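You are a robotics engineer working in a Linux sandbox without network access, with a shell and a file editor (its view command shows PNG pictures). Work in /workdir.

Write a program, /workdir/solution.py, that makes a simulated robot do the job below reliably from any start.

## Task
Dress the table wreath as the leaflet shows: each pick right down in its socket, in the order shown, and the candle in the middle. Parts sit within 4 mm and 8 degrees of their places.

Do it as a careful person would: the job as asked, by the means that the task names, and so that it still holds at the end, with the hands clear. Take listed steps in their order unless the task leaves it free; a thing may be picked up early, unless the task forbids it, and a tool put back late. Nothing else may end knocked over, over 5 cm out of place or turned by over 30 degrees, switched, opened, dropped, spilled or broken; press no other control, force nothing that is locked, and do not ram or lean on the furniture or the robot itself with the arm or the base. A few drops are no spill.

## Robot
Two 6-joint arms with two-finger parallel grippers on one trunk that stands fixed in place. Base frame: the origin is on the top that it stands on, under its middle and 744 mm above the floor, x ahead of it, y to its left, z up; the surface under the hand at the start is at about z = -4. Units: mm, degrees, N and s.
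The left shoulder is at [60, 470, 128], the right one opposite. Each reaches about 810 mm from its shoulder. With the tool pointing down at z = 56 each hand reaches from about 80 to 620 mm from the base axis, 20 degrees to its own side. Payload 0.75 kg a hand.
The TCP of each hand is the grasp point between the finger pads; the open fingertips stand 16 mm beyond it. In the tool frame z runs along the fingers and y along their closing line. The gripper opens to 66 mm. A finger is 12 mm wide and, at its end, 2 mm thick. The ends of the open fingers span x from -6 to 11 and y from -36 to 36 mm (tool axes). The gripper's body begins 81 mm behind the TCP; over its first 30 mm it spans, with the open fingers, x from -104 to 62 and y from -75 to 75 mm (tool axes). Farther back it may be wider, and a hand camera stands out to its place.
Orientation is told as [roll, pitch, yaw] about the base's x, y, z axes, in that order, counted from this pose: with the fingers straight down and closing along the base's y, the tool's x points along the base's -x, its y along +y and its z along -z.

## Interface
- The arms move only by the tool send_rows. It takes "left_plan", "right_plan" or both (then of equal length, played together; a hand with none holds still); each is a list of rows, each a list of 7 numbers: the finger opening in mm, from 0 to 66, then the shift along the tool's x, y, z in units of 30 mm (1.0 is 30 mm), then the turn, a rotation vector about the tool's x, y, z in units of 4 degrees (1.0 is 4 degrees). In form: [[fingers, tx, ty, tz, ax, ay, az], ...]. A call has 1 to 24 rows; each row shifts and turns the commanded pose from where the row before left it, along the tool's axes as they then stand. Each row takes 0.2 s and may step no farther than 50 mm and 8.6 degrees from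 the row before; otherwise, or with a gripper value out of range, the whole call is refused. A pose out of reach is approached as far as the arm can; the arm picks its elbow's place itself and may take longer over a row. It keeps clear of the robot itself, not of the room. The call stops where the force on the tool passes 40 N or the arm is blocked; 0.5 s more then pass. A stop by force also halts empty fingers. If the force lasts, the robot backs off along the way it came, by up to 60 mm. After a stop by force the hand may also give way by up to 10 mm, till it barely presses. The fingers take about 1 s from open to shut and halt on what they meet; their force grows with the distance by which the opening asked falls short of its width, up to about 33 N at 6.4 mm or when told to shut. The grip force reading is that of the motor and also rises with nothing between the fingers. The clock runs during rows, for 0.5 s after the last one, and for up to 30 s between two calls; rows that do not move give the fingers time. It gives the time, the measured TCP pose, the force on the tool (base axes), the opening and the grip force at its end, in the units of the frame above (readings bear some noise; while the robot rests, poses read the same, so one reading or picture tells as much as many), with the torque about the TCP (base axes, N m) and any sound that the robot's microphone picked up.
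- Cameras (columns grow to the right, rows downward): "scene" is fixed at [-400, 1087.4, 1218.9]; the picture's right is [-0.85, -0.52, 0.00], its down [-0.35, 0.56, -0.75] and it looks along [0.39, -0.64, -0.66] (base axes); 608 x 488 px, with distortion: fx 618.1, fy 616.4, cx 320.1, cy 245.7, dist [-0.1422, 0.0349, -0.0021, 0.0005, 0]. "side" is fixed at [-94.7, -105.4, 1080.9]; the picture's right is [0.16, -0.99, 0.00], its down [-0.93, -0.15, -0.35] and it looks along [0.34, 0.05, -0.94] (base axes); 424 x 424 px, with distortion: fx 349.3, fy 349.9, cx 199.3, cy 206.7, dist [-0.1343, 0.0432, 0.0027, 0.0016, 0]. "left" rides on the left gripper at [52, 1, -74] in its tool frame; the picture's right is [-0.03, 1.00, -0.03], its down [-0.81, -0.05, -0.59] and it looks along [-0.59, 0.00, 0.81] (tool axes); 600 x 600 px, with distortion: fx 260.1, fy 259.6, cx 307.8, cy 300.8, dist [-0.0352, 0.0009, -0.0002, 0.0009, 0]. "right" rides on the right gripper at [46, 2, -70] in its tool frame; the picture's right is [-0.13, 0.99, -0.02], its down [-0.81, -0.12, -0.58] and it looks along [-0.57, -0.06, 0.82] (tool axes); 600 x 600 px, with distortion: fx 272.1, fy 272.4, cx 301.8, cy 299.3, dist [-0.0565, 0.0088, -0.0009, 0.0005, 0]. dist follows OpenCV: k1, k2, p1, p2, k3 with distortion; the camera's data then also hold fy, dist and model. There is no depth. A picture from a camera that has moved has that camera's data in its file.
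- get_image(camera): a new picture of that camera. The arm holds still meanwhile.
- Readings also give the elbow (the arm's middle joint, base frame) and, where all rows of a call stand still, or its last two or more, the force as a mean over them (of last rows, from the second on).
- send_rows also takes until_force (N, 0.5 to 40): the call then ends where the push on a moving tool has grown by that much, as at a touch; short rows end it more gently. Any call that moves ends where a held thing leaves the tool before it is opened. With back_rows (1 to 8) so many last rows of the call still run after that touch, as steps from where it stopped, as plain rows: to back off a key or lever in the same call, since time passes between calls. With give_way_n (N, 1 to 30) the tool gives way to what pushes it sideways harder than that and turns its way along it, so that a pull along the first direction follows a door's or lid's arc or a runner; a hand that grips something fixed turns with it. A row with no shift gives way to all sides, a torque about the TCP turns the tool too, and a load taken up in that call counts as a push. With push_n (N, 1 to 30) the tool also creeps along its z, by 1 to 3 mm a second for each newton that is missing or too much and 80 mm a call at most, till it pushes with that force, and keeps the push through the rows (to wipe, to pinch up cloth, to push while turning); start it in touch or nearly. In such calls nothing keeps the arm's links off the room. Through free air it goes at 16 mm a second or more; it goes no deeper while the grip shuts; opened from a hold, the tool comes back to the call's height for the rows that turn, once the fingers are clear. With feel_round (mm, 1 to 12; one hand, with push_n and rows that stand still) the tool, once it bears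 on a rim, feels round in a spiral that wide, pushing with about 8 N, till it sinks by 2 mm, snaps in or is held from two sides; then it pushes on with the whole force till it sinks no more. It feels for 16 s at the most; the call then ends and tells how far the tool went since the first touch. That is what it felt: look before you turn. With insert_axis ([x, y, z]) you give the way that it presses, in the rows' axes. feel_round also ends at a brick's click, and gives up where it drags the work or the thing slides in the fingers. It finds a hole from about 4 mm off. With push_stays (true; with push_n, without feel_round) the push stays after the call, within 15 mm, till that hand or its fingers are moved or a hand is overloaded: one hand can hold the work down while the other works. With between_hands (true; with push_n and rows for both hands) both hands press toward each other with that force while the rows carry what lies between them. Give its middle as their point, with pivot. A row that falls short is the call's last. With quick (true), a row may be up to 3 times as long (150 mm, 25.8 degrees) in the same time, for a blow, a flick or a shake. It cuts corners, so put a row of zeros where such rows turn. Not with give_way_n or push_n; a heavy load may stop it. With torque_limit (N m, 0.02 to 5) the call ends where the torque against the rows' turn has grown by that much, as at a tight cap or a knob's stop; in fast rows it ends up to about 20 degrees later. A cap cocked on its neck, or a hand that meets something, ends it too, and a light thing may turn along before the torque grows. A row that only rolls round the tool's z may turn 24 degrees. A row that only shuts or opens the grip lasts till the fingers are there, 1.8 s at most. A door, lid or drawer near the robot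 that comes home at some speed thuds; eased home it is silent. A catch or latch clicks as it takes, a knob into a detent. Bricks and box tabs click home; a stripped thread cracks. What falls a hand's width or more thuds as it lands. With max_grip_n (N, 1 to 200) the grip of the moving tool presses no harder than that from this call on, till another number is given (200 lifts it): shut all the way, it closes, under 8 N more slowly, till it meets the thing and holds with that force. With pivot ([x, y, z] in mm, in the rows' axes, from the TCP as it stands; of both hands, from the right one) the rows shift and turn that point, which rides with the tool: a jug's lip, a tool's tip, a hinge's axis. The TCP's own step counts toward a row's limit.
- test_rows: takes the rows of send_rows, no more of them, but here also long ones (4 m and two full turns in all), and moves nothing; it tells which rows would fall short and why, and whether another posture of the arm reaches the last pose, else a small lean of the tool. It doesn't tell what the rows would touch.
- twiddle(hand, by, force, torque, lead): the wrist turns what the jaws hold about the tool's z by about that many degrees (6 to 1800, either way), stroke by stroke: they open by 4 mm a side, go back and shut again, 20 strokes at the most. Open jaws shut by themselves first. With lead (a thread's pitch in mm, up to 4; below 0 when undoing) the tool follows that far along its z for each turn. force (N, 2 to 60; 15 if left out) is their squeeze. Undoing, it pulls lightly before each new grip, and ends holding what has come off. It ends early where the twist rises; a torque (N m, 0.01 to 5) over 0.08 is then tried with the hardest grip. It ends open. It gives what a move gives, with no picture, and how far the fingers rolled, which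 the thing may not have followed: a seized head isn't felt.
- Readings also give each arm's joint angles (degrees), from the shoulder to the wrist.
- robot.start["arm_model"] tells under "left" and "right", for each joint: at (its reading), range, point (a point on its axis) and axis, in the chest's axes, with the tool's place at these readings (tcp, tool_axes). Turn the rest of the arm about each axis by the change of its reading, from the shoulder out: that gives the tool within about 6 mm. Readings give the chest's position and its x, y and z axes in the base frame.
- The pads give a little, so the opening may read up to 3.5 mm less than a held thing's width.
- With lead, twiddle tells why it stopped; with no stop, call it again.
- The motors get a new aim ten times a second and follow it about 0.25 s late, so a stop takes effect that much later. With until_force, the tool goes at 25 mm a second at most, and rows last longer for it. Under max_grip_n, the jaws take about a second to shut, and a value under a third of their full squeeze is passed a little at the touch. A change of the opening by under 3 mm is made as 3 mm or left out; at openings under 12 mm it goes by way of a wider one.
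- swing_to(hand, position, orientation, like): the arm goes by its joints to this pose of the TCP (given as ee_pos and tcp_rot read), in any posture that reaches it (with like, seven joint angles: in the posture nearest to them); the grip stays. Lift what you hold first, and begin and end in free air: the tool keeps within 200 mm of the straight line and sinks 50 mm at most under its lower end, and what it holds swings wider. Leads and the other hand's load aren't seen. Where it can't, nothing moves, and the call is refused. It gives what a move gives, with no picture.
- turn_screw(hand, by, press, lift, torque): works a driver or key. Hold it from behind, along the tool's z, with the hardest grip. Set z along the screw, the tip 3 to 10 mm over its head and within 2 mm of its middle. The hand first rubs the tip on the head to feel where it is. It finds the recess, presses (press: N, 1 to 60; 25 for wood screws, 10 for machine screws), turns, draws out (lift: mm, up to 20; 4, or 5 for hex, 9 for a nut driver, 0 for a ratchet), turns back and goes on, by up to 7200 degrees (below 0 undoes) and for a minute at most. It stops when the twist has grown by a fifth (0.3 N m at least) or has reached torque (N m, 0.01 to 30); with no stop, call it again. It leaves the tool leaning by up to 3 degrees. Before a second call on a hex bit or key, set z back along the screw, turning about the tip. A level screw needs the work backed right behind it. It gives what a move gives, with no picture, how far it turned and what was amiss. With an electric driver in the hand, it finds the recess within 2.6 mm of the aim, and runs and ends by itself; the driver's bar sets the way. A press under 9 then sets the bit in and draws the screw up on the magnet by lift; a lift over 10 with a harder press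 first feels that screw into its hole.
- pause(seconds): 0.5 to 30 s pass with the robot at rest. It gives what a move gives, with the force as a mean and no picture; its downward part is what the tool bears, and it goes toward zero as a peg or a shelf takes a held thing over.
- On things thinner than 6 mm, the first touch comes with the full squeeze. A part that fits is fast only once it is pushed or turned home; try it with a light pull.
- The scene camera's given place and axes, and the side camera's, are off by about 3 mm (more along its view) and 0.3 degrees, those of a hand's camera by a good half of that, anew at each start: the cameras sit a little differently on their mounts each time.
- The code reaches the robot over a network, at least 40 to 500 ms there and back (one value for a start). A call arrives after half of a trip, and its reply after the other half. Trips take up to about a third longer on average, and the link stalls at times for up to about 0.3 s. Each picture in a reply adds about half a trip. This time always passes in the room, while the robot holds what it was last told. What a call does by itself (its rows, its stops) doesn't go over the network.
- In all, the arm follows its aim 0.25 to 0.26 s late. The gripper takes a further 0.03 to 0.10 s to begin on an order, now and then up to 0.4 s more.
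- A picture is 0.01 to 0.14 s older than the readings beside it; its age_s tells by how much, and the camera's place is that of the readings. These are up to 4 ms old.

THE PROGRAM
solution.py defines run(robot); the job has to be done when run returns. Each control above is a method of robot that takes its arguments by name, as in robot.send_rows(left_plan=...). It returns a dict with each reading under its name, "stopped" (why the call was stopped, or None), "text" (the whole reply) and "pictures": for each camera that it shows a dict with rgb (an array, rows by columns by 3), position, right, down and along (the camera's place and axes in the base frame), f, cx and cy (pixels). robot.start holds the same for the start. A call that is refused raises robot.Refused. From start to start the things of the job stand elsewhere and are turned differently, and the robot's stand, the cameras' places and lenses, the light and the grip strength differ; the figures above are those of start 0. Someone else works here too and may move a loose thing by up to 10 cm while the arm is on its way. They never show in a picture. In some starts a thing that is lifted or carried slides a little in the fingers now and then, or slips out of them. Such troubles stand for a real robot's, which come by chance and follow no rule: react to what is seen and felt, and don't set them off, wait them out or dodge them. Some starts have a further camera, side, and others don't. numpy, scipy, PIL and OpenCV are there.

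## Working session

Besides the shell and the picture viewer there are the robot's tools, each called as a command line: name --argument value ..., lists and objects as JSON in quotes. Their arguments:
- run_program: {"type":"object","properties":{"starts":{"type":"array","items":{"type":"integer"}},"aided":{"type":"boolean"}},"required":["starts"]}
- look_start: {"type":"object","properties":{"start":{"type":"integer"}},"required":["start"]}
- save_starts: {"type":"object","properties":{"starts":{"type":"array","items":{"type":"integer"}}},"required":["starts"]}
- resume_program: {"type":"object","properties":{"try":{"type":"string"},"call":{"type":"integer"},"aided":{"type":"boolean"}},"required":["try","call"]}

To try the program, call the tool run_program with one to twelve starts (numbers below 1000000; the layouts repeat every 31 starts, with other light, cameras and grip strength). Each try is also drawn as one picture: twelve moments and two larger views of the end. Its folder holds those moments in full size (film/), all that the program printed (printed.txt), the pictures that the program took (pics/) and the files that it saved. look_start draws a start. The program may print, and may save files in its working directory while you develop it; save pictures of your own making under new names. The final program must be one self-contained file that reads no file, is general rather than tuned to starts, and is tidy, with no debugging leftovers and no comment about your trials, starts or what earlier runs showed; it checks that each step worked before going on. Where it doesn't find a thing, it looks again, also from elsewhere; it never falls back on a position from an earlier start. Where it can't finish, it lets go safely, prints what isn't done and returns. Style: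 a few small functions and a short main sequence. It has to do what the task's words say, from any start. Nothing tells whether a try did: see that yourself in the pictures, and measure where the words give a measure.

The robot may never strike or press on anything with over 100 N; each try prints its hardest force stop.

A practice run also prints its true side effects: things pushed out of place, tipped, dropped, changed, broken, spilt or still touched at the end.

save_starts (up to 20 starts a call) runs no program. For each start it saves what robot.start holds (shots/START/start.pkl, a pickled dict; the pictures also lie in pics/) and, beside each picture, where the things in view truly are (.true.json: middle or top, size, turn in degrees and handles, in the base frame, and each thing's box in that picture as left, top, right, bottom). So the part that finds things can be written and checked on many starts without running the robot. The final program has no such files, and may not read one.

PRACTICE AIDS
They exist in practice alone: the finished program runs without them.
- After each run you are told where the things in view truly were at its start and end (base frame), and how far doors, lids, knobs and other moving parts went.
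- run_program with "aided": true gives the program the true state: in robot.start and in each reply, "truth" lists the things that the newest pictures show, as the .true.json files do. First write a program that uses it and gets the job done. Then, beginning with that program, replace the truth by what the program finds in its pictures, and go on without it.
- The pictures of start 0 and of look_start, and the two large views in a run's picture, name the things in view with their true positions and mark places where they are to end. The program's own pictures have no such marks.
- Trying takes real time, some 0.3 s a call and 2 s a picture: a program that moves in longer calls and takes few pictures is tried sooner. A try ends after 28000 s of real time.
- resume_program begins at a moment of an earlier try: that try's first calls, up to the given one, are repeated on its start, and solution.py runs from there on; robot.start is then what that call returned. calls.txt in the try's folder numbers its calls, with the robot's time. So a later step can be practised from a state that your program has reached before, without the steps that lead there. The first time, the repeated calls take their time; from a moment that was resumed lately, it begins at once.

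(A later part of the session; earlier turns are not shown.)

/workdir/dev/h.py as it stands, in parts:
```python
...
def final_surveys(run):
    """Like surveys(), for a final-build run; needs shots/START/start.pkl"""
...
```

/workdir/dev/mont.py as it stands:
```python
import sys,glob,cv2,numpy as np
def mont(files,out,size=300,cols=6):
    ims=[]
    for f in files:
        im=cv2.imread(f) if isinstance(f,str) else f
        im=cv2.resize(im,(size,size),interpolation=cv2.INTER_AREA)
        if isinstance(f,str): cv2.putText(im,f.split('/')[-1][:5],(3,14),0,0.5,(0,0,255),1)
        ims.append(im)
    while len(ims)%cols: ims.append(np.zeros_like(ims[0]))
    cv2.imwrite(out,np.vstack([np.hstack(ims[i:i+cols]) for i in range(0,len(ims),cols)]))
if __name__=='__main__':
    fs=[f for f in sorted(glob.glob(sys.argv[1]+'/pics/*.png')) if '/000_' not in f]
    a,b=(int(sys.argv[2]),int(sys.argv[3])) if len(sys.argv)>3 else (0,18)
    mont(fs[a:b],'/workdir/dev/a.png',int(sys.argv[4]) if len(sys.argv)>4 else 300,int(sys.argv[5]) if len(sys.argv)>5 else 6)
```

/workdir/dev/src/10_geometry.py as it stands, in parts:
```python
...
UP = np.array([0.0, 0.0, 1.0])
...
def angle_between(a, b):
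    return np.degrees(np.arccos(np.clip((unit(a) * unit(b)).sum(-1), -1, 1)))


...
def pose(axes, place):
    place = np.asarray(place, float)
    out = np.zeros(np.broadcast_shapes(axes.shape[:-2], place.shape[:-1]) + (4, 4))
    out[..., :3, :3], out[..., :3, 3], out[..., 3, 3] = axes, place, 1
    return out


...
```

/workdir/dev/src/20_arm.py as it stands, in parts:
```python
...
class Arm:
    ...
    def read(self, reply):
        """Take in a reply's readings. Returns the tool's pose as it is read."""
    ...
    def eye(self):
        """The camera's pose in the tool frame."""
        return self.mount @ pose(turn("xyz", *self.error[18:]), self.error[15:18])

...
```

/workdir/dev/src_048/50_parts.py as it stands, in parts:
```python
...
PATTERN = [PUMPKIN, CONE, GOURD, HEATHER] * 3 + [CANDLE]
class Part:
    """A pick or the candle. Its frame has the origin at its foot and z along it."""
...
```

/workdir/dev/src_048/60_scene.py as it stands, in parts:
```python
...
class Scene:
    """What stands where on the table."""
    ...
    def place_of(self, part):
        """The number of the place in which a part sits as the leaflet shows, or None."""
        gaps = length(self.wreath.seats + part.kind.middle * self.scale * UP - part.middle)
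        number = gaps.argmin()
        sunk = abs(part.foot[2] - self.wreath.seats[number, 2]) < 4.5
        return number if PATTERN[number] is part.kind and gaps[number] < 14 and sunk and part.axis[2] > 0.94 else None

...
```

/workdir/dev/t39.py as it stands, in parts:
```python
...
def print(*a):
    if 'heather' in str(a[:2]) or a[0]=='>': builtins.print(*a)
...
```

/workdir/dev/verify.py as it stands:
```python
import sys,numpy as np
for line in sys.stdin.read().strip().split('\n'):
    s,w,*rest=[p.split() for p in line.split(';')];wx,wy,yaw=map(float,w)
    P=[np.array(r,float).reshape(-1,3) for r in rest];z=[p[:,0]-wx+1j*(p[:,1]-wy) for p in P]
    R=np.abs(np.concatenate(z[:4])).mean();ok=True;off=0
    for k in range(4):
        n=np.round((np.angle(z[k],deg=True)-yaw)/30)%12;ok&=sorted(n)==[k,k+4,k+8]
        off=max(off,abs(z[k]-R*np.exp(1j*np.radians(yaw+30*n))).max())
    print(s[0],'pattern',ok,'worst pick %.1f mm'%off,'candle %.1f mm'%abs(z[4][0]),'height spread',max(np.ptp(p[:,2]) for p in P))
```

```bash
cd /workdir && python3 dev/verify.py <<'E'
424;332 -11 -99;314 -121 48 436 29 48 245 59 48;371 -115 57 221 6 57 402 77 57;349 99 50 226 -51 50 419 -81 50;443 -27 63 293 93 63 262 -100 63;332 -11 55
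425;346 4 -71;233 25 50 383 -104 50 421 90 50;432 -71 59 239 -34 59 369 116 59;308 111 52 458 -18 52 271 -82 52;261 78 65 455 41 65 326 -107 65;345 4 57
426;353 -5 -95;447 39 45 268 54 45 344 -109 45;412 80 53 250 3 53 398 -99 53;362 98 46 259 -49 46 438 -65 46;458 -15 58 310 89 58 294 -90 58;353 -6 51
427;312 113 -64;376 207 51 362 10 51 199 121 51;210 62 59 407 48 59 320 227 59;427 105 52 263 215 52 248 18 52;305 0 66 413 163 66 217 177 66;312 114 58
428;396 28 -86;484 87 44 301 74 44 404 -78 44;455 -60 52 441 122 52 291 21 52;388 134 46 491 -19 46 308 -31 46;350 -67 58 502 34 58 337 117 58;396 29 51
429;328 -96 -101;308 -200 50 247 -27 50 427 -61 50;362 -196 58 395 -16 58 223 -76 58;228 -130 52 347 8 52 409 -165 52;431 -114 64 259 -174 64 292 5 64;327 -96 57
E
```

```text
424 pattern True worst pick 2.1 mm candle 0.0 mm height spread 0.0
425 pattern True worst pick 2.0 mm candle 1.0 mm height spread 0.0
426 pattern True worst pick 1.8 mm candle 1.0 mm height spread 0.0
427 pattern True worst pick 1.5 mm candle 1.0 mm height spread 0.0
428 pattern True worst pick 1.8 mm candle 1.0 mm height spread 0.0
429 pattern True worst pick 2.3 mm candle 1.0 mm height spread 0.0
```

View /workdir/runs/054_start427/film.png

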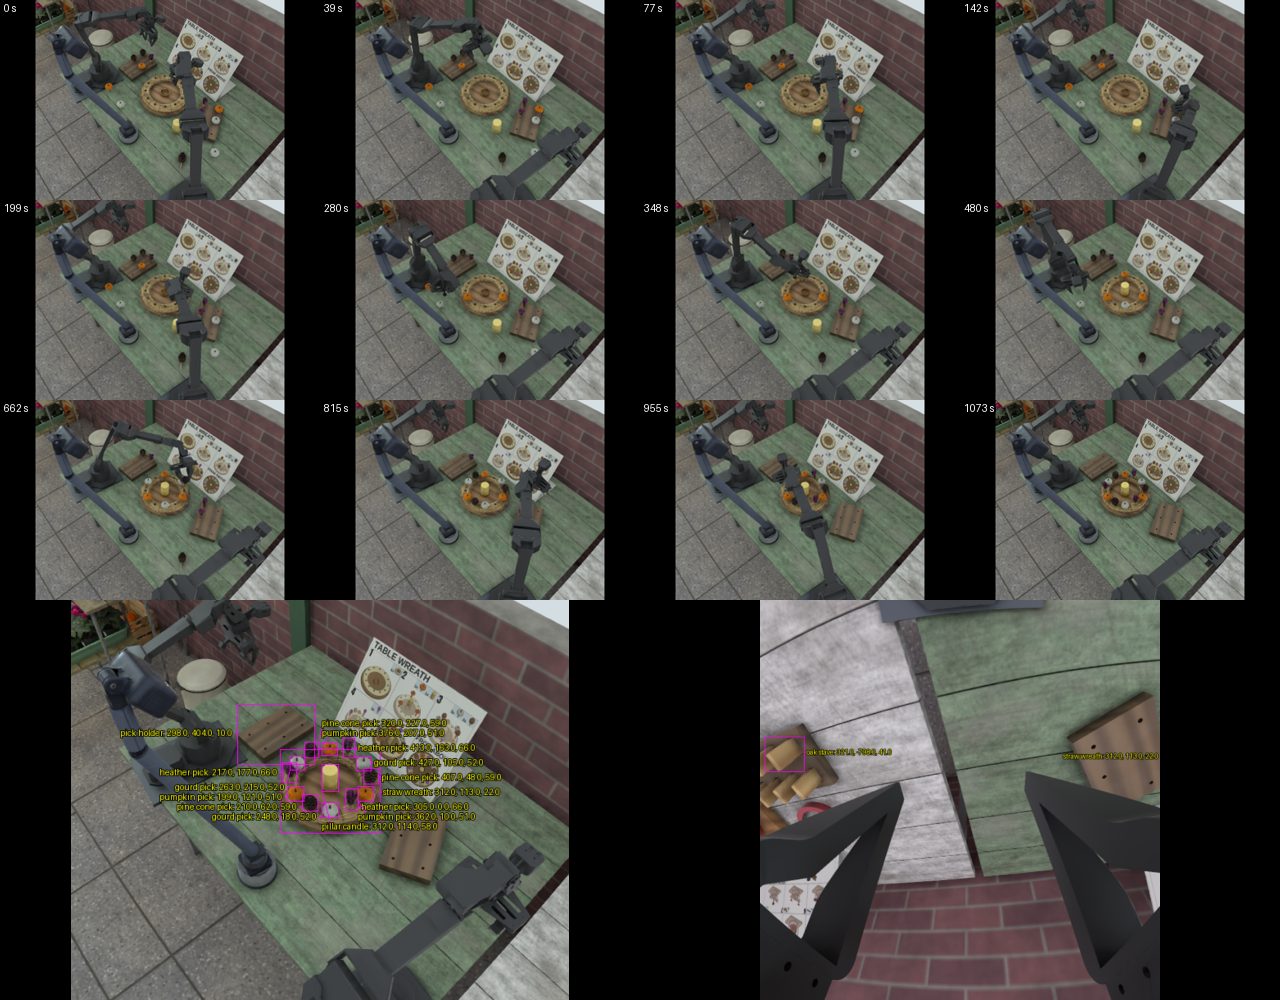

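run_program --starts '[419,430,431,432,433,434]'

```text
start 419: the program ran to its end; ended at 1529 s after 1107 calls; force stops 0; side effects: none; picture: runs/055_start419/film.png
truly, at the start (base frame, mm): straw wreath middle [354.0, 3.0, 20.0], turned -91.0 degrees; pumpkin pick middle [280.0, -399.0, 28.0], turned 158.0 degrees; pine cone pick middle [99.0, -101.0, 12.0], turned -41.0 degrees; gourd pick middle [266.0, -273.0, 33.0], turned -138.0 degrees; heather pick middle [470.0, -254.0, 8.0], turned 85.0 degrees; pumpkin pick middle [358.0, 301.0, 32.0], turned 111.0 degrees; pine cone pick middle [367.0, 227.0, 40.0], turned -89.0 degrees; gourd pick middle [427.0, 310.0, 33.0], turned -4.0 degrees; heather pick middle [497.0, 209.0, 8.0], turned 169.0 degrees; pumpkin pick middle [411.0, -371.0, 28.0], turned 178.0 degrees; pine cone pick middle [213.0, -185.0, 40.0], turned 179.0 degrees; gourd pick middle [297.0, 219.0, 33.0], turned 175.0 degrees; heather pick middle [280.0, -198.0, 45.0], turned -22.0 degrees; pillar candle middle [304.0, 370.0, 34.0], turned 38.0 degrees; pick holder middle [274.0, -237.0, 10.0], turned -102.0 degrees; pick holder middle [362.0, 264.0, 10.0], turned -83.0 degrees
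truly, at the end (base frame, mm): straw wreath middle [354.0, 3.0, 20.0], turned -91.0 degrees; pumpkin pick middle [352.0, -100.0, 46.0], turned -122.0 degrees; pine cone pick middle [405.0, -87.0, 55.0], turned 77.0 degrees; gourd pick middle [442.0, -49.0, 48.0], turned 154.0 degrees; heather pick middle [303.0, 92.0, 60.0], turned 106.0 degrees; pumpkin pick middle [444.0, 53.0, 46.0], turned 23.0 degrees; pine cone pick middle [407.0, 90.0, 55.0], turned 118.0 degrees; gourd pick middle [356.0, 105.0, 48.0], turned 120.0 degrees; heather pick middle [455.0, 1.0, 60.0], turned -168.0 degrees; pumpkin pick middle [266.0, 55.0, 46.0], turned 109.0 degrees; pine cone pick middle [250.0, 4.0, 55.0], turned -50.0 degrees; gourd pick middle [264.0, -47.0, 48.0], turned -135.0 degrees; heather pick middle [301.0, -85.0, 60.0], turned -3.0 degrees; pillar candle middle [354.0, 2.0, 53.0], turned -100.0 degrees; pick holder middle [359.0, 268.0, 10.0], turned -80.0 degrees; pick holder middle [274.0, -237.0, 10.0], turned -102.0 degrees
Trouble: the pine cone is not where it was.
Done: the wreath is dressed.

start 430: the program ran to its end; ended at 1531 s after 914 calls; force stops 0; side effects: none; picture: runs/055_start430/film.png
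truly, at the start (base frame, mm): straw wreath middle [348.0, 6.0, 19.0], turned -83.0 degrees; pumpkin pick middle [434.0, 295.0, 32.0], turned 102.0 degrees; pine cone pick middle [239.0, -257.0, 35.0], turned -125.0 degrees; gourd pick middle [362.0, 326.0, 33.0], turned 140.0 degrees; heather pick middle [453.0, -257.0, 26.0], turned -83.0 degrees; pumpkin pick middle [328.0, -292.0, 32.0], turned -44.0 degrees; pine cone pick middle [290.0, 358.0, 41.0], turned -18.0 degrees; gourd pick middle [117.0, -66.0, 29.0], turned 73.0 degrees; heather pick middle [512.0, 195.0, 5.0], turned 12.0 degrees; pumpkin pick middle [507.0, -333.0, 21.0], turned -79.0 degrees; pine cone pick middle [328.0, 250.0, 41.0], turned -2.0 degrees; gourd pick middle [236.0, 322.0, 29.0], turned 42.0 degrees; heather pick middle [335.0, -211.0, 47.0], turned -13.0 degrees; pillar candle middle [315.0, -376.0, 35.0], turned 131.0 degrees; pick holder middle [330.0, -251.0, 7.0], turned -93.0 degrees; pick holder middle [345.0, 288.0, 7.0], turned -114.0 degrees
truly, at the end (base frame, mm): straw wreath middle [348.0, 6.0, 19.0], turned -83.0 degrees; pumpkin pick middle [241.0, 50.0, 48.0], turned 111.0 degrees; pine cone pick middle [418.0, -85.0, 57.0], turned -129.0 degrees; gourd pick middle [333.0, 121.0, 50.0], turned -68.0 degrees; heather pick middle [304.0, -102.0, 64.0], turned 71.0 degrees; pumpkin pick middle [362.0, -107.0, 48.0], turned 148.0 degrees; pine cone pick middle [234.0, -8.0, 57.0], turned 177.0 degrees; gourd pick middle [453.0, -38.0, 50.0], turned -44.0 degrees; heather pick middle [461.0, 20.0, 64.0], turned -24.0 degrees; pumpkin pick middle [439.0, 76.0, 48.0], turned -103.0 degrees; pine cone pick middle [390.0, 112.0, 57.0], turned -43.0 degrees; gourd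 pick middle [256.0, -63.0, 50.0], turned -38.0 degrees; heather pick middle [277.0, 96.0, 64.0], turned 59.0 degrees; pillar candle middle [348.0, 6.0, 56.0], turned -152.0 degrees; pick holder middle [345.0, 288.0, 7.0], turned -114.0 degrees; pick holder middle [330.0, -251.0, 7.0], turned -93.0 degrees
Trouble: the candle was missed.
Done: the wreath is dressed.

start 431: the program ran to its end; ended at 1135 s after 852 calls; force stops 0; side effects: none; picture: runs/055_start431/film.png
truly, at the start (base frame, mm): straw wreath middle [387.0, 83.0, 17.0], turned -85.0 degrees; pumpkin pick middle [137.0, 338.0, 24.0], turned -144.0 degrees; pine cone pick middle [317.0, -332.0, 36.0], turned -117.0 degrees; gourd pick middle [379.0, 268.0, 30.0], turned -80.0 degrees; heather pick middle [516.0, -134.0, 4.0], turned 18.0 degrees; pumpkin pick middle [445.0, 349.0, 28.0], turned -99.0 degrees; pine cone pick middle [374.0, 344.0, 36.0], turned 32.0 degrees; gourd pick middle [243.0, -247.0, 26.0], turned 84.0 degrees; heather pick middle [450.0, 276.0, 42.0], turned -166.0 degrees; pumpkin pick middle [527.0, -233.0, 24.0], turned 76.0 degrees; pine cone pick middle [372.0, -287.0, 36.0], turned 159.0 degrees; gourd pick middle [201.0, 263.0, 26.0], turned 72.0 degrees; heather pick middle [324.0, -231.0, 42.0], turned 29.0 degrees; pillar candle middle [181.0, -362.0, 31.0], turned -172.0 degrees; pick holder middle [348.0, -257.0, 6.0], turned -51.0 degrees; pick holder middle [376.0, 306.0, 6.0], turned -86.0 degrees
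truly, at the end (base frame, mm): straw wreath middle [387.0, 83.0, 17.0], turned -85.0 degrees; pumpkin pick middle [292.0, 127.0, 43.0], turned 11.0 degrees; pine cone pick middle [283.0, 73.0, 51.0], turned -107.0 degrees; gourd pick middle [377.0, 188.0, 45.0], turned -77.0 degrees; heather pick middle [327.0, 170.0, 57.0], turned 82.0 degrees; pumpkin pick middle [472.0, 143.0, 43.0], turned -59.0 degrees; pine cone pick middle [430.0, 179.0, 51.0], turned -32.0 degrees; gourd pick middle [301.0, 23.0, 45.0], turned -138.0 degrees; heather pick middle [490.0, 92.0, 57.0], turned -151.0 degrees; pumpkin pick middle [397.0, -20.0, 43.0], turned 5.0 degrees; pine cone pick middle [447.0, -2.0, 51.0], turned 68.0 degrees; gourd pick middle [482.0, 40.0, 45.0], turned -54.0 degrees; heather pick middle [344.0, -12.0, 57.0], turned -92.0 degrees; pillar candle middle [387.0, 83.0, 50.0], turned 62.0 degrees; pick holder middle [376.0, 306.0, 6.0], turned -86.0 degrees; pick holder middle [352.0, -255.0, 6.0], turned -53.0 degrees
Trouble: the heather sits badly in the hand.
Done: the wreath is dressed.

start 432: the program ran to its end; ended at 1319 s after 947 calls; force stops 0; side effects: none; picture: runs/055_start432/film.png
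truly, at the start (base frame, mm): straw wreath middle [300.0, -45.0, 22.0], turned -107.0 degrees; pumpkin pick middle [60.0, 201.0, 29.0], turned -41.0 degrees; pine cone pick middle [101.0, -302.0, 41.0], turned 70.0 degrees; gourd pick middle [169.0, -317.0, 34.0], turned -35.0 degrees; heather pick middle [445.0, -247.0, 9.0], turned -13.0 degrees; pumpkin pick middle [329.0, 201.0, 33.0], turned -45.0 degrees; pine cone pick middle [116.0, -228.0, 41.0], turned 167.0 degrees; gourd pick middle [350.0, 273.0, 34.0], turned -18.0 degrees; heather pick middle [485.0, 149.0, 9.0], turned 120.0 degrees; pumpkin pick middle [298.0, -339.0, 29.0], turned -124.0 degrees; pine cone pick middle [261.0, 221.0, 41.0], turned 41.0 degrees; gourd pick middle [418.0, 252.0, 34.0], turned 162.0 degrees; heather pick middle [184.0, -241.0, 47.0], turned -22.0 degrees; pillar candle middle [239.0, -444.0, 36.0], turned -175.0 degrees; pick holder middle [177.0, -280.0, 11.0], turned -102.0 degrees; pick holder middle [340.0, 237.0, 11.0], turned -107.0 degrees
truly, at the end (base frame, mm): straw wreath middle [300.0, -45.0, 22.0], turned -107.0 degrees; pumpkin pick middle [400.0, -21.0, 48.0], turned 49.0 degrees; pine cone pick middle [323.0, -147.0, 56.0], turned -134.0 degrees; gourd pick middle [371.0, -120.0, 50.0], turned 180.0 degrees; heather pick middle [398.0, -75.0, 62.0], turned 174.0 degrees; pumpkin pick middle [229.0, 29.0, 48.0], turned -41.0 degrees; pine cone pick middle [375.0, 26.0, 56.0], turned -51.0 degrees; gourd pick middle [199.0, -69.0, 50.0], turned -3.0 degrees; heather pick middle [223.0, -116.0, 62.0], turned -174.0 degrees; pumpkin pick middle [270.0, -145.0, 48.0], turned -101.0 degrees; pine cone pick middle [200.0, -15.0, 56.0], turned -104.0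 degrees; gourd pick middle [330.0, 54.0, 50.0], turned 140.0 degrees; heather pick middle [277.0, 57.0, 62.0], turned -142.0 degrees; pillar candle middle [300.0, -46.0, 55.0], turned 177.0 degrees; pick holder middle [177.0, -281.0, 11.0], turned -102.0 degrees; pick holder middle [339.0, 237.0, 11.0], turned -107.0 degrees
Trouble: stopped (left hand): the held thing left the tool; the commanded pose is now the measured one.
Done: the wreath is dressed.

start 433: the program ran to its end; ended at 1170 s after 816 calls; force stops 0; side effects: none; picture: runs/055_start433/film.png
truly, at the start (base frame, mm): straw wreath middle [271.0, -55.0, 23.0], turned -108.0 degrees; pumpkin pick middle [191.0, -500.0, 31.0], turned -164.0 degrees; pine cone pick middle [88.0, -271.0, 15.0], turned -129.0 degrees; gourd pick middle [337.0, -367.0, 36.0], turned 10.0 degrees; heather pick middle [357.0, -292.0, 48.0], turned 32.0 degrees; pumpkin pick middle [343.0, 259.0, 35.0], turned 15.0 degrees; pine cone pick middle [187.0, 220.0, 43.0], turned -8.0 degrees; gourd pick middle [78.0, -91.0, 32.0], turned -14.0 degrees; heather pick middle [397.0, 148.0, 11.0], turned 163.0 degrees; pumpkin pick middle [255.0, 203.0, 35.0], turned 165.0 degrees; pine cone pick middle [274.0, 276.0, 43.0], turned -86.0 degrees; gourd pick middle [268.0, -350.0, 36.0], turned -71.0 degrees; heather pick middle [289.0, -275.0, 48.0], turned -24.0 degrees; pillar candle middle [379.0, 370.0, 38.0], turned -110.0 degrees; leaflet middle [590.0, -14.0, 133.0], turned -106.0 degrees; pick holder middle [277.0, -313.0, 12.0], turned -104.0 degrees
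truly, at the end (base frame, mm): straw wreath middle [271.0, -55.0, 23.0], turned -108.0 degrees; pumpkin pick middle [238.0, -154.0, 50.0], turned 15.0 degrees; pine cone pick middle [293.0, -156.0, 58.0], turned 76.0 degrees; gourd pick middle [169.0, -76.0, 51.0], turned 1.0 degrees; heather pick middle [370.0, -87.0, 64.0], turned 167.0 degrees; pumpkin pick middle [374.0, -33.0, 50.0], turned 58.0 degrees; pine cone pick middle [173.0, -22.0, 58.0], turned -157.0 degrees; gourd pick middle [303.0, 44.0, 51.0], turned 127.0 degrees; heather pick middle [194.0, -123.0, 64.0], turned -44.0 degrees; pumpkin pick middle [203.0, 23.0, 50.0], turned 27.0 degrees; pine cone pick middle [348.0, 15.0, 58.0], turned 18.0 degrees; gourd pick middle [340.0, -132.0, 51.0], turned -168.0 degrees; heather pick middle [250.0, 47.0, 64.0], turned 47.0 degrees; pillar candle middle [271.0, -54.0, 56.0], turned 163.0 degrees; pick holder middle [277.0, -313.0, 12.0], turned -104.0 degrees; pick holder middle [265.0, 240.0, 12.0], turned -104.0 degrees
Done: the wreath is dressed.

start 434: the program ran to its end; ended at 1427 s after 1088 calls; force stops 0; side effects: none; picture: runs/055_start434/film.png
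truly, at the start (base frame, mm): straw wreath middle [266.0, -15.0, 21.0], turned -73.0 degrees; pumpkin pick middle [65.0, 307.0, 28.0], turned -102.0 degrees; pine cone pick middle [217.0, -506.0, 11.0], turned 36.0 degrees; gourd pick middle [301.0, -328.0, 34.0], turned -89.0 degrees; heather pick middle [361.0, -236.0, 47.0], turned 64.0 degrees; pumpkin pick middle [265.0, 207.0, 32.0], turned -61.0 degrees; pine cone pick middle [256.0, 286.0, 41.0], turned -13.0 degrees; gourd pick middle [98.0, -248.0, 30.0], turned 68.0 degrees; heather pick middle [337.0, 214.0, 47.0], turned -163.0 degrees; pumpkin pick middle [374.0, -316.0, 32.0], turned -54.0 degrees; pine cone pick middle [497.0, 256.0, 12.0], turned 84.0 degrees; gourd pick middle [153.0, -367.0, 30.0], turned 40.0 degrees; heather pick middle [289.0, -248.0, 47.0], turned 0.0 degrees; pillar candle middle [16.0, 122.0, 35.0], turned -132.0 degrees; pick holder middle [294.0, -290.0, 9.0], turned -80.0 degrees; pick holder middle [260.0, 246.0, 9.0], turned -83.0 degrees
truly, at the end (base frame, mm): straw wreath middle [266.0, -15.0, 21.0], turned -73.0 degrees; pumpkin pick middle [160.0, 9.0, 48.0], turned 0.0 degrees; pine cone pick middle [162.0, -46.0, 56.0], turned 4.0 degrees; gourd pick middle [372.0, -39.0, 50.0], turned -112.0 degrees; heather pick middle [188.0, 59.0, 62.0], turned -126.0 degrees; pumpkin pick middle [339.0, 66.0, 48.0], turned -112.0 degrees; pine cone pick middle [344.0, -88.0, 56.0], turned -178.0 degrees; gourd pick middle [193.0, -94.0, 50.0], turned 48.0 degrees; heather pick middle [241.0, -121.0, 62.0], turned -126.0 degrees; pumpkin pick middle [298.0, -118.0, 48.0], turned -158.0 degrees; pine cone pick middle [290.0, 90.0, 56.0], turned 104.0 degrees; gourd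 pick middle [234.0, 89.0, 50.0], turned -150.0 degrees; heather pick middle [370.0, 19.0, 62.0], turned 54.0 degrees; pillar candle middle [266.0, -14.0, 55.0], turned -166.0 degrees; pick holder middle [294.0, -290.0, 9.0], turned -80.0 degrees; pick holder middle [260.0, 247.0, 9.0], turned -83.0 degrees
Trouble: the candle is not where it was.
Trouble: the pine cone sits badly in the hand.
Done: the wreath is dressed.
```

```bash
cd /workdir && python3 dev/verify.py <<'E'
419;354 3 -91;352 -100 46 444 53 46 266 55 46;405 -87 55 407 90 55 250 4 55;442 -49 48 356 105 48 264 -47 48;303 92 60 455 1 60 301 -85 60;354 2 53
430;348 6 -83;241 50 48 362 -107 48 439 76 48;418 -85 57 234 -8 57 390 112 57;333 121 50 453 -38 50 256 -63 50;304 -102 64 461 20 64 277 96 64;348 6 56
431;387 83 -85;292 127 43 472 143 43 397 -20 43;283 73 51 430 179 51 447 -2 51;377 188 45 301 23 45 482 40 45;327 170 57 490 92 57 344 -12 57;387 83 50
432;300 -45 -107;400 -21 48 229 29 48 270 -145 48;323 -147 56 375 26 56 200 -15 56;371 -120 50 199 -69 50 330 54 50;398 -75 62 223 -116 62 277 57 62;300 -46 55
433;271 -55 -108;238 -154 50 374 -33 50 203 23 50;293 -156 58 173 -22 58 348 15 58;169 -76 51 303 44 51 340 -132 51;370 -87 64 194 -123 64 250 47 64;271 -54 56
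434;266 -15 -73;160 9 48 339 66 48 298 -118 48;162 -46 56 344 -88 56 290 90 56;372 -39 50 193 -94 50 234 89 50;188 59 62 241 -121 62 370 19 62;266 -14 55
E
cmp solution.py dev/final_054.py && echo same; ls runs/055_start432 runs/055_start432/film; grep -n -i 'stop\|left the' runs/055_start432/calls.txt | cut -c1-250 | head
```

```text
419 pattern True worst pick 1.6 mm candle 1.0 mm height spread 0.0
430 pattern True worst pick 2.9 mm candle 0.0 mm height spread 0.0
431 pattern True worst pick 1.7 mm candle 0.0 mm height spread 0.0
432 pattern True worst pick 1.9 mm candle 1.0 mm height spread 0.0
433 pattern True worst pick 1.7 mm candle 1.0 mm height spread 0.0
434 pattern True worst pick 2.4 mm candle 1.0 mm height spread 0.0
same
runs/055_start432:
calls.txt
film
film.png
pics
printed.txt
solution.py

runs/055_start432/film:
00_0s.png
01_42s.png
02_82s.png
03_168s.png
04_234s.png
05_322s.png
06_444s.png
07_609s.png
08_794s.png
09_979s.png
10_1148s.png
11_1319s.png
```

View /workdir/runs/055_start432/film.png

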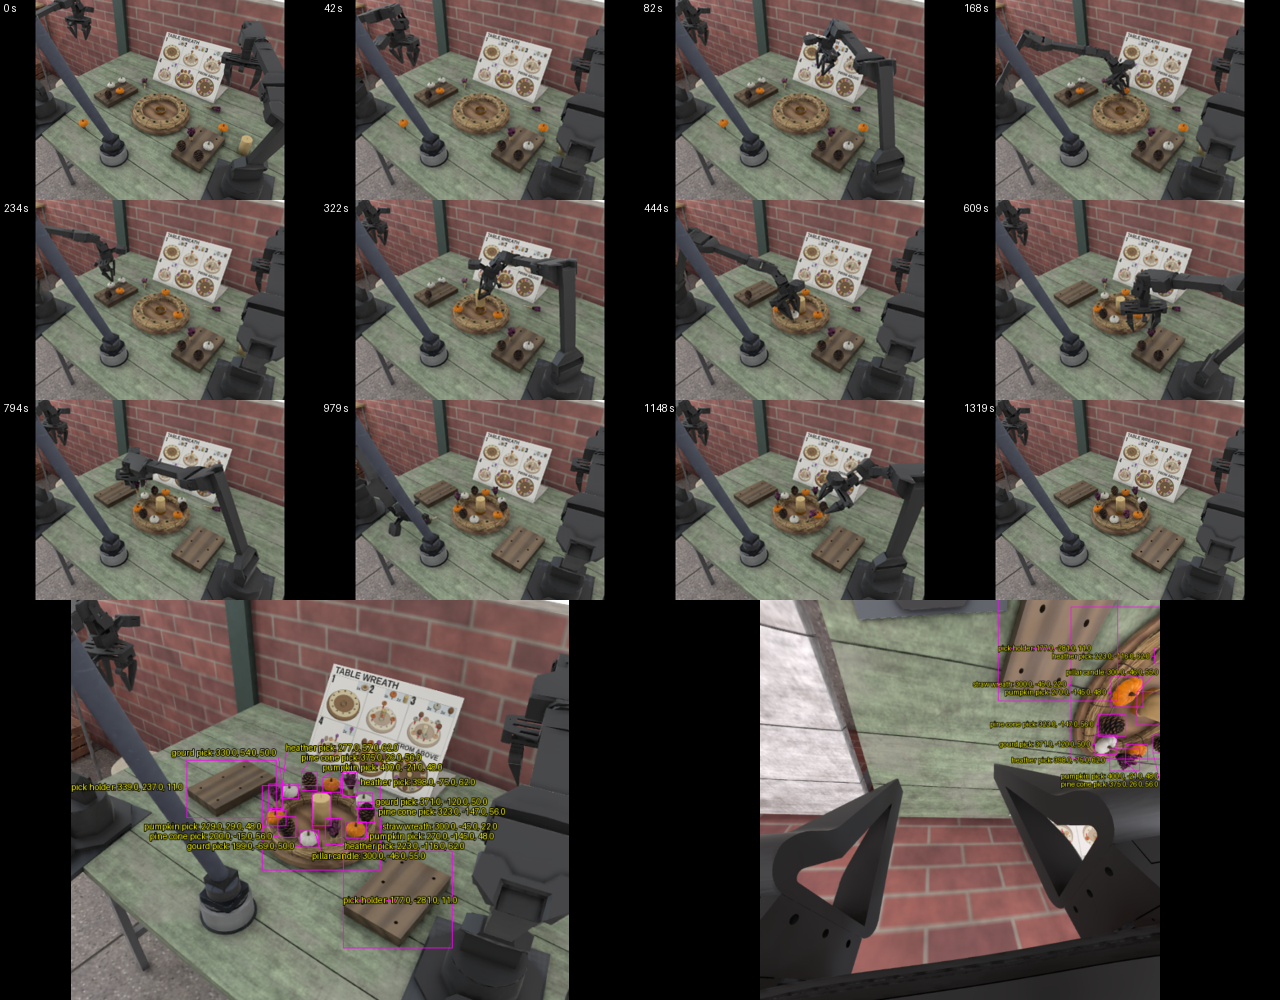

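run_program --starts '[435,436,437,438,439]'

```text
start 435: the program ran to its end; ended at 1093 s after 830 calls; force stops 0; side effects: none; picture: runs/056_start435/film.png
truly, at the start (base frame, mm): straw wreath middle [351.0, -18.0, 15.0], turned -75.0 degrees; pumpkin pick middle [324.0, -414.0, 23.0], turned 175.0 degrees; pine cone pick middle [67.0, -265.0, 6.0], turned 97.0 degrees; gourd pick middle [422.0, 343.0, 28.0], turned -157.0 degrees; heather pick middle [425.0, -236.0, 41.0], turned 12.0 degrees; pumpkin pick middle [351.0, -313.0, 26.0], turned -139.0 degrees; pine cone pick middle [423.0, -315.0, 35.0], turned -94.0 degrees; gourd pick middle [212.0, 301.0, 24.0], turned -175.0 degrees; heather pick middle [454.0, 178.0, 37.0], turned -172.0 degrees; pumpkin pick middle [410.0, 266.0, 26.0], turned -122.0 degrees; pine cone pick middle [493.0, 331.0, 35.0], turned -106.0 degrees; gourd pick middle [303.0, 267.0, 24.0], turned -79.0 degrees; heather pick middle [355.0, -233.0, 40.0], turned -12.0 degrees; pillar candle middle [123.0, -119.0, 29.0], turned -65.0 degrees; pick holder middle [352.0, -274.0, 4.0], turned -92.0 degrees; pick holder middle [416.0, 304.0, 4.0], turned -99.0 degrees
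truly, at the end (base frame, mm): straw wreath middle [351.0, -18.0, 15.0], turned -75.0 degrees; pumpkin pick middle [378.0, -120.0, 42.0], turned 73.0 degrees; pine cone pick middle [426.0, -94.0, 50.0], turned 114.0 degrees; gourd pick middle [453.0, -45.0, 43.0], turned 126.0 degrees; heather pick middle [324.0, -120.0, 56.0], turned 31.0 degrees; pumpkin pick middle [249.0, 11.0, 42.0], turned -110.0 degrees; pine cone pick middle [248.0, -46.0, 50.0], turned -82.0 degrees; gourd pick middle [276.0, -92.0, 43.0], turned 116.0 degrees; heather pick middle [453.0, 9.0, 56.0], turned 89.0 degrees; pumpkin pick middle [427.0, 57.0, 42.0], turned -176.0 degrees; pine cone pick middle [380.0, 85.0, 50.0], turned -151.0 degrees; gourd pick middle [325.0, 85.0, 43.0], turned -82.0 degrees; heather pick middle [277.0, 58.0, 56.0], turned 40.0 degrees; pillar candle middle [351.0, -18.0, 49.0], turned 144.0 degrees; pick holder middle [352.0, -274.0, 4.0], turned -92.0 degrees; pick holder middle [416.0, 304.0, 4.0], turned -99.0 degrees
Trouble: the candle is not where it was.
Done: the wreath is dressed.

start 436: the program ran to its end; ended at 1230 s after 797 calls; force stops 0; side effects: none; picture: runs/056_start436/film.png
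truly, at the start (base frame, mm): straw wreath middle [253.0, -32.0, 23.0], turned -92.0 degrees; pumpkin pick middle [46.0, -282.0, 31.0], turned -95.0 degrees; pine cone pick middle [415.0, -304.0, 43.0], turned 65.0 degrees; gourd pick middle [248.0, 184.0, 36.0], turned -53.0 degrees; heather pick middle [397.0, -226.0, 49.0], turned 41.0 degrees; pumpkin pick middle [342.0, -323.0, 35.0], turned 94.0 degrees; pine cone pick middle [235.0, 263.0, 43.0], turned 145.0 degrees; gourd pick middle [354.0, -493.0, 32.0], turned -96.0 degrees; heather pick middle [322.0, 199.0, 49.0], turned -158.0 degrees; pumpkin pick middle [310.0, 275.0, 35.0], turned -56.0 degrees; pine cone pick middle [269.0, -341.0, 43.0], turned -140.0 degrees; gourd pick middle [62.0, 170.0, 32.0], turned 113.0 degrees; heather pick middle [325.0, -247.0, 49.0], turned 4.0 degrees; pillar candle middle [-6.0, 225.0, 38.0], turned -171.0 degrees; pick holder middle [242.0, 224.0, 11.0], turned -81.0 degrees; leaflet middle [550.0, 134.0, 125.0], turned -73.0 degrees
truly, at the end (base frame, mm): straw wreath middle [253.0, -32.0, 23.0], turned -92.0 degrees; pumpkin pick middle [249.0, -142.0, 51.0], turned 124.0 degrees; pine cone pick middle [142.0, -28.0, 59.0], turned 90.0 degrees; gourd pick middle [155.0, -83.0, 52.0], turned -176.0 degrees; heather pick middle [195.0, -124.0, 65.0], turned 73.0 degrees; pumpkin pick middle [350.0, 19.0, 51.0], turned 140.0 degrees; pine cone pick middle [311.0, 62.0, 59.0], turned 97.0 degrees; gourd pick middle [346.0, -91.0, 52.0], turned 10.0 degrees; heather pick middle [201.0, 64.0, 65.0], turned 15.0 degrees; pumpkin pick middle [160.0, 27.0, 51.0], turned -72.0 degrees; pine cone pick middle [304.0, -129.0, 59.0], turned -70.0 degrees; gourd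 pick middle [256.0, 78.0, 52.0], turned -70.0 degrees; heather pick middle [363.0, -34.0, 65.0], turned 55.0 degrees; pillar candle middle [253.0, -32.0, 58.0], turned -99.0 degrees; pick holder middle [332.0, -284.0, 11.0], turned -76.0 degrees; pick holder middle [241.0, 226.0, 11.0], turned -81.0 degrees
Trouble: the pumpkin is not where it was.
Done: the wreath is dressed.

start 437: the program ran to its end; ended at 1099 s after 779 calls; force stops 0; side effects: none; picture: runs/056_start437/film.png
truly, at the start (base frame, mm): straw wreath middle [321.0, -18.0, 24.0], turned -105.0 degrees; pumpkin pick middle [264.0, -425.0, 32.0], turned 79.0 degrees; pine cone pick middle [112.0, -273.0, 15.0], turned 45.0 degrees; gourd pick middle [387.0, 284.0, 37.0], turned 42.0 degrees; heather pick middle [387.0, -229.0, 50.0], turned 48.0 degrees; pumpkin pick middle [313.0, -309.0, 35.0], turned 66.0 degrees; pine cone pick middle [366.0, 209.0, 44.0], turned 64.0 degrees; gourd pick middle [279.0, 415.0, 33.0], turned -109.0 degrees; heather pick middle [386.0, 158.0, 24.0], turned -168.0 degrees; pumpkin pick middle [386.0, -309.0, 35.0], turned 58.0 degrees; pine cone pick middle [582.0, 258.0, 15.0], turned -91.0 degrees; gourd pick middle [295.0, 228.0, 37.0], turned -18.0 degrees; heather pick middle [316.0, -228.0, 50.0], turned -19.0 degrees; pillar candle middle [157.0, -171.0, 39.0], turned 109.0 degrees; pick holder middle [313.0, -269.0, 13.0], turned -90.0 degrees; pick holder middle [377.0, 246.0, 13.0], turned -106.0 degrees
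truly, at the end (base frame, mm): straw wreath middle [321.0, -18.0, 24.0], turned -105.0 degrees; pumpkin pick middle [424.0, 9.0, 51.0], turned 79.0 degrees; pine cone pick middle [347.0, -122.0, 60.0], turned 89.0 degrees; gourd pick middle [396.0, -94.0, 53.0], turned 85.0 degrees; heather pick middle [295.0, 85.0, 65.0], turned 109.0 degrees; pumpkin pick middle [292.0, -122.0, 51.0], turned -67.0 degrees; pine cone pick middle [217.0, 10.0, 60.0], turned -92.0 degrees; gourd pick middle [216.0, -45.0, 53.0], turned 118.0 degrees; heather pick middle [244.0, -96.0, 65.0], turned -165.0 degrees; pumpkin pick middle [244.0, 58.0, 51.0], turned -30.0 degrees; pine cone pick middle [397.0, 56.0, 60.0], turned 57.0 degrees; gourd pick middle [349.0, 85.0, 53.0], turned -52.0 degrees; heather pick middle [425.0, -48.0, 65.0], turned 110.0 degrees; pillar candle middle [320.0, -19.0, 58.0], turned -40.0 degrees; pick holder middle [313.0, -269.0, 13.0], turned -90.0 degrees; pick holder middle [376.0, 246.0, 13.0], turned -105.0 degrees
Done: the wreath is dressed.

start 438: the program ran to its end; ended at 1115 s after 842 calls; force stops 0; side effects: none; picture: runs/056_start438/film.png
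truly, at the start (base frame, mm): straw wreath middle [286.0, -52.0, 23.0], turned -113.0 degrees; pumpkin pick middle [309.0, 260.0, 35.0], turned 44.0 degrees; pine cone pick middle [77.0, -294.0, 13.0], turned -81.0 degrees; gourd pick middle [282.0, -357.0, 36.0], turned -12.0 degrees; heather pick middle [473.0, -338.0, 9.0], turned -12.0 degrees; pumpkin pick middle [263.0, 191.0, 35.0], turned 88.0 degrees; pine cone pick middle [245.0, 303.0, 44.0], turned 37.0 degrees; gourd pick middle [214.0, -267.0, 36.0], turned 122.0 degrees; heather pick middle [476.0, 158.0, 9.0], turned -177.0 degrees; pumpkin pick middle [369.0, -450.0, 31.0], turned 75.0 degrees; pine cone pick middle [478.0, 281.0, 13.0], turned 119.0 degrees; gourd pick middle [198.0, 235.0, 36.0], turned -16.0 degrees; heather pick middle [293.0, -278.0, 50.0], turned -16.0 degrees; pillar candle middle [291.0, -484.0, 38.0], turned -100.0 degrees; pick holder middle [286.0, 225.0, 11.0], turned -125.0 degrees; pick holder middle [287.0, -316.0, 11.0], turned -96.0 degrees
truly, at the end (base frame, mm): straw wreath middle [286.0, -52.0, 23.0], turned -113.0 degrees; pumpkin pick middle [217.0, 38.0, 51.0], turned 68.0 degrees; pine cone pick middle [299.0, -163.0, 60.0], turned 36.0 degrees; gourd pick middle [354.0, -142.0, 53.0], turned -2.0 degrees; heather pick middle [270.0, 62.0, 66.0], turned 110.0 degrees; pumpkin pick middle [398.0, -37.0, 51.0], turned 155.0 degrees; pine cone pick middle [376.0, 18.0, 60.0], turned -40.0 degrees; gourd pick middle [330.0, 53.0, 53.0], turned 159.0 degrees; heather pick middle [194.0, -120.0, 66.0], turned -5.0 degrees; pumpkin pick middle [242.0, -156.0, 51.0], turned 155.0 degrees; pine cone pick middle [181.0, -8.0, 60.0], turned -58.0 degrees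; gourd pick middle [173.0, -66.0, 53.0], turned -171.0 degrees; heather pick middle [391.0, -96.0, 66.0], turned 44.0 degrees; pillar candle middle [285.0, -52.0, 59.0], turned 29.0 degrees; pick holder middle [287.0, -317.0, 11.0], turned -96.0 degrees; pick holder middle [285.0, 226.0, 11.0], turned -124.0 degrees
Trouble: the candle is not where it was.
Done: the wreath is dressed.

start 439: the program ran to its end; ended at 1209 s after 814 calls; force stops 0; side effects: none; picture: runs/056_start439/film.png
truly, at the start (base frame, mm): straw wreath middle [342.0, 2.0, 16.0], turned -111.0 degrees; pumpkin pick middle [162.0, 316.0, 24.0], turned -165.0 degrees; pine cone pick middle [226.0, -439.0, 6.0], turned -171.0 degrees; gourd pick middle [453.0, 249.0, 30.0], turned 155.0 degrees; heather pick middle [437.0, -235.0, 44.0], turned 26.0 degrees; pumpkin pick middle [354.0, -315.0, 29.0], turned 115.0 degrees; pine cone pick middle [376.0, 257.0, 37.0], turned 25.0 degrees; gourd pick middle [122.0, -83.0, 26.0], turned -100.0 degrees; heather pick middle [529.0, 238.0, 44.0], turned -176.0 degrees; pumpkin pick middle [540.0, 323.0, 29.0], turned -152.0 degrees; pine cone pick middle [431.0, -320.0, 37.0], turned 171.0 degrees; gourd pick middle [462.0, 331.0, 30.0], turned 174.0 degrees; heather pick middle [360.0, -229.0, 44.0], turned -2.0 degrees; pillar candle middle [139.0, -320.0, 32.0], turned 120.0 degrees; pick holder middle [356.0, -273.0, 4.0], turned -94.0 degrees; pick holder middle [457.0, 290.0, 4.0], turned -96.0 degrees
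truly, at the end (base frame, mm): straw wreath middle [342.0, 2.0, 16.0], turned -111.0 degrees; pumpkin pick middle [270.0, 91.0, 45.0], turned -127.0 degrees; pine cone pick middle [358.0, -111.0, 54.0], turned 41.0 degrees; gourd pick middle [230.0, -16.0, 47.0], turned 119.0 degrees; heather pick middle [447.0, -39.0, 60.0], turned 67.0 degrees; pumpkin pick middle [301.0, -104.0, 45.0], turned 34.0 degrees; pine cone pick middle [431.0, 73.0, 54.0], turned -92.0 degrees; gourd pick middle [413.0, -88.0, 47.0], turned 116.0 degrees; heather pick middle [326.0, 114.0, 60.0], turned 170.0 degrees; pumpkin pick middle [454.0, 19.0, 45.0], turned -151.0 degrees; pine cone pick middle [235.0, 43.0, 54.0], turned 118.0 degrees; gourd pick middle [383.0, 109.0, 47.0], turned -85.0 degrees; heather pick middle [253.0, -69.0, 60.0], turned 20.0 degrees; pillar candle middle [341.0, 2.0, 52.0], turned -43.0 degrees; pick holder middle [356.0, -273.0, 4.0], turned -94.0 degrees; pick holder middle [458.0, 290.0, 4.0], turned -96.0 degrees
Trouble: the pine cone was missed.
Done: the wreath is dressed.
```

```bash
cd /workdir && python3 dev/verify.py <<'E'
435;351 -18 -75;378 -120 42 249 11 42 427 57 42;426 -94 50 248 -46 50 380 85 50;453 -45 43 276 -92 43 325 85 43;324 -120 56 453 9 56 277 58 56;351 -18 49
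436;253 -32 -92;249 -142 51 350 19 51 160 27 51;142 -28 59 311 62 59 304 -129 59;155 -83 52 346 -91 52 256 78 52;195 -124 65 201 64 65 363 -34 65;253 -32 58
437;321 -18 -105;424 9 51 292 -122 51 244 58 51;347 -122 60 217 10 60 397 56 60;396 -94 53 216 -45 53 349 85 53;295 85 65 244 -96 65 425 -48 65;320 -19 58
438;286 -52 -113;217 38 51 398 -37 51 242 -156 51;299 -163 60 376 18 60 181 -8 60;354 -142 53 330 53 53 173 -66 53;270 62 66 194 -120 66 391 -96 66;285 -52 59
439;342 2 -111;270 91 45 301 -104 45 454 19 45;358 -111 54 431 73 54 235 43 54;230 -16 47 413 -88 47 383 109 47;447 -39 60 326 114 60 253 -69 60;341 2 52
E
cmp solution.py runs/056_start439/solution.py && cmp solution.py runs/054_start424/solution.py && echo "same file in all 17 tries"
```

```text
435 pattern True worst pick 1.6 mm candle 0.0 mm height spread 0.0
436 pattern True worst pick 1.8 mm candle 0.0 mm height spread 0.0
437 pattern True worst pick 2.2 mm candle 1.4 mm height spread 0.0
438 pattern True worst pick 2.5 mm candle 1.0 mm height spread 0.0
439 pattern True worst pick 1.9 mm candle 1.0 mm height spread 0.0
same file in all 17 tries
```

save_starts --starts '[430,431,432,433,434,435,436,437,438,439]'

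```text
shots/430: start.pkl, pics/000_scene.true.json, pics/000_right.true.json, pics/000_left.true.json, pics/000_side.true.json
shots/431: start.pkl, pics/000_scene.true.json, pics/000_right.true.json, pics/000_left.true.json, pics/000_side.true.json
shots/432: start.pkl, pics/000_scene.true.json, pics/000_right.true.json, pics/000_left.true.json, pics/000_side.true.json
shots/433: start.pkl, pics/000_scene.true.json, pics/000_right.true.json, pics/000_left.true.json, pics/000_side.true.json
shots/434: start.pkl, pics/000_scene.true.json, pics/000_right.true.json, pics/000_left.true.json, pics/000_side.true.json
shots/435: start.pkl, pics/000_scene.true.json, pics/000_right.true.json, pics/000_left.true.json, pics/000_side.true.json
shots/436: start.pkl, pics/000_scene.true.json, pics/000_right.true.json, pics/000_left.true.json, pics/000_side.true.json
shots/437: start.pkl, pics/000_scene.true.json, pics/000_right.true.json, pics/000_left.true.json, pics/000_side.true.json
shots/438: start.pkl, pics/000_scene.true.json, pics/000_right.true.json, pics/000_left.true.json, pics/000_side.true.json
shots/439: start.pkl, pics/000_scene.true.json, pics/000_right.true.json, pics/000_left.true.json, pics/000_side.true.json
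```

View /workdir/runs/056_start436/film.png

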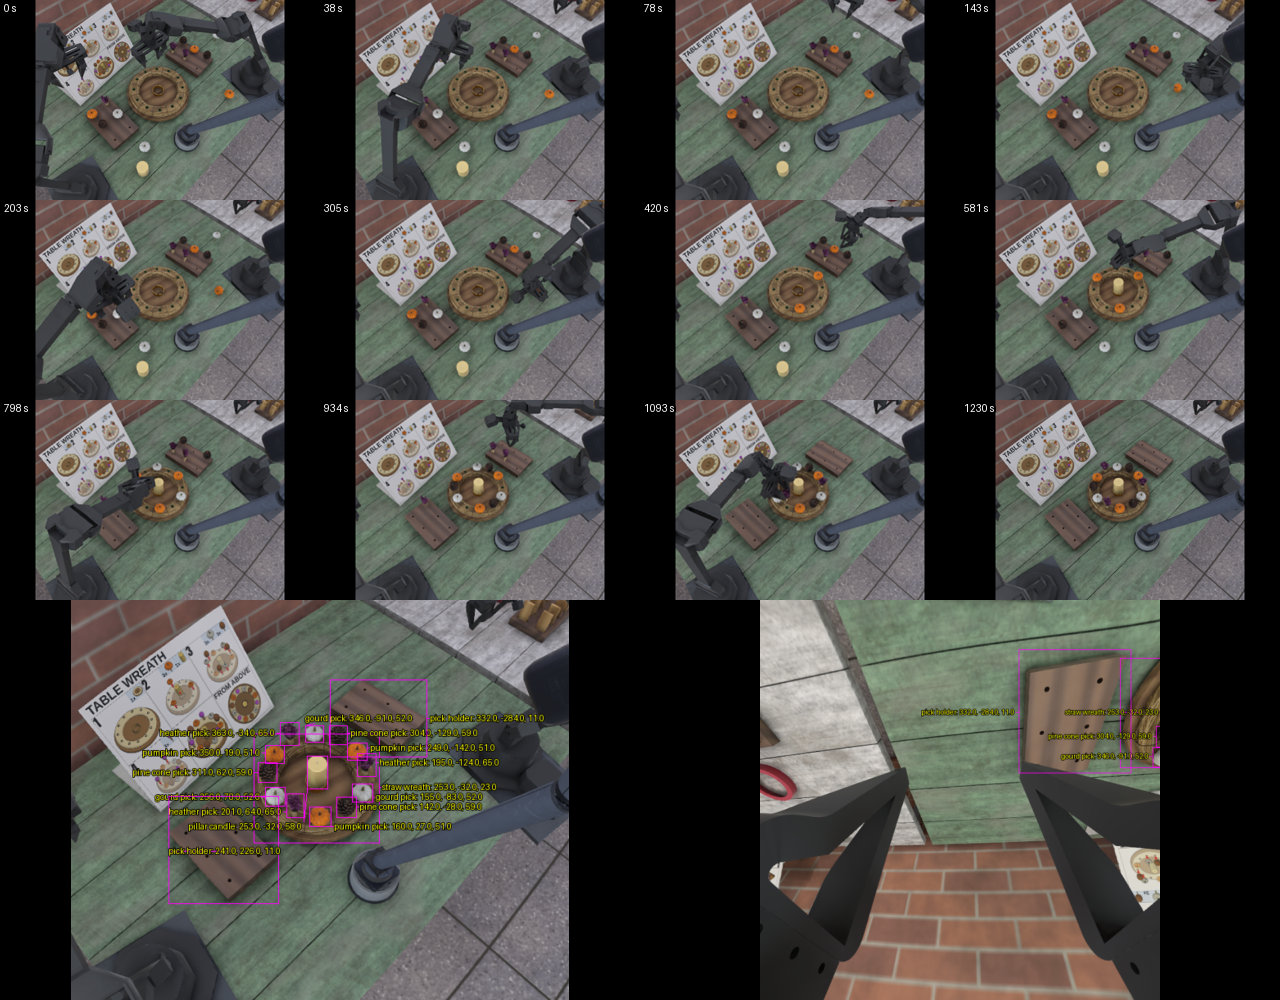

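```bash
cd /workdir && cat > dev/t53.py <<'E'
exec(open('/workdir/dev/h.py').read())
import io,contextlib
for run in sys.argv[1:]:
    with contextlib.redirect_stdout(io.StringIO()):
        arms,W,S,view=final_surveys(run)
        vs=[view(i) for i in range(S[-1],S[-1]+22)]
        guess=[Part(k,W.scale,pose(np.eye(3),s)) for k,s in zip(PATTERN,W.seats)]
        sc=Scene(W,vs,guess)
    t=[(round(float(angle_between(p.axis,UP)),1),p.kind.name) for p in sc.parts]
    print(run,len(t),'placed',sum(sc.place_of(p) is not None for p in sc.parts),'median',np.median([a for a,_ in t]),'worst',sorted(t)[-3:],flush=True)
E
(OMP_NUM_THREADS=1 timeout 570 python3 dev/t53.py 055_start43{0,1,2,3,4} > dev/o1.txt 2>&1 & OMP_NUM_THREADS=1 timeout 570 python3 dev/t53.py 056_start43{5,6,7,8,9} > dev/o2.txt 2>&1; wait); cat dev/o1.txt dev/o2.txt
```

```text
055_start430 13 placed 13 median 1.8 worst [(3.5, 'pine cone'), (3.9, 'heather'), (4.5, 'pine cone')]
055_start431 13 placed 13 median 2.8 worst [(6.7, 'heather'), (7.2, 'pine cone'), (9.8, 'heather')]
055_start432 13 placed 13 median 2.3 worst [(4.0, 'heather'), (4.4, 'heather'), (9.7, 'pine cone')]
055_start433 13 placed 13 median 2.2 worst [(6.7, 'pine cone'), (10.7, 'pine cone'), (11.7, 'pine cone')]
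055_start434 13 placed 13 median 2.6 worst [(4.7, 'heather'), (9.6, 'pine cone'), (9.9, 'pine cone')]
056_start435 13 placed 13 median 2.7 worst [(4.8, 'heather'), (5.7, 'pumpkin'), (6.6, 'pine cone')]
056_start436 13 placed 13 median 2.2 worst [(4.3, 'heather'), (4.6, 'heather'), (4.7, 'heather')]
056_start437 13 placed 13 median 2.6 worst [(4.4, 'pumpkin'), (5.2, 'pine cone'), (6.4, 'pine cone')]
056_start438 13 placed 13 median 1.5 worst [(3.3, 'pine cone'), (3.6, 'pine cone'), (4.1, 'heather')]
056_start439 13 placed 13 median 1.9 worst [(3.9, 'pine cone'), (5.6, 'heather'), (5.7, 'pine cone')]
```

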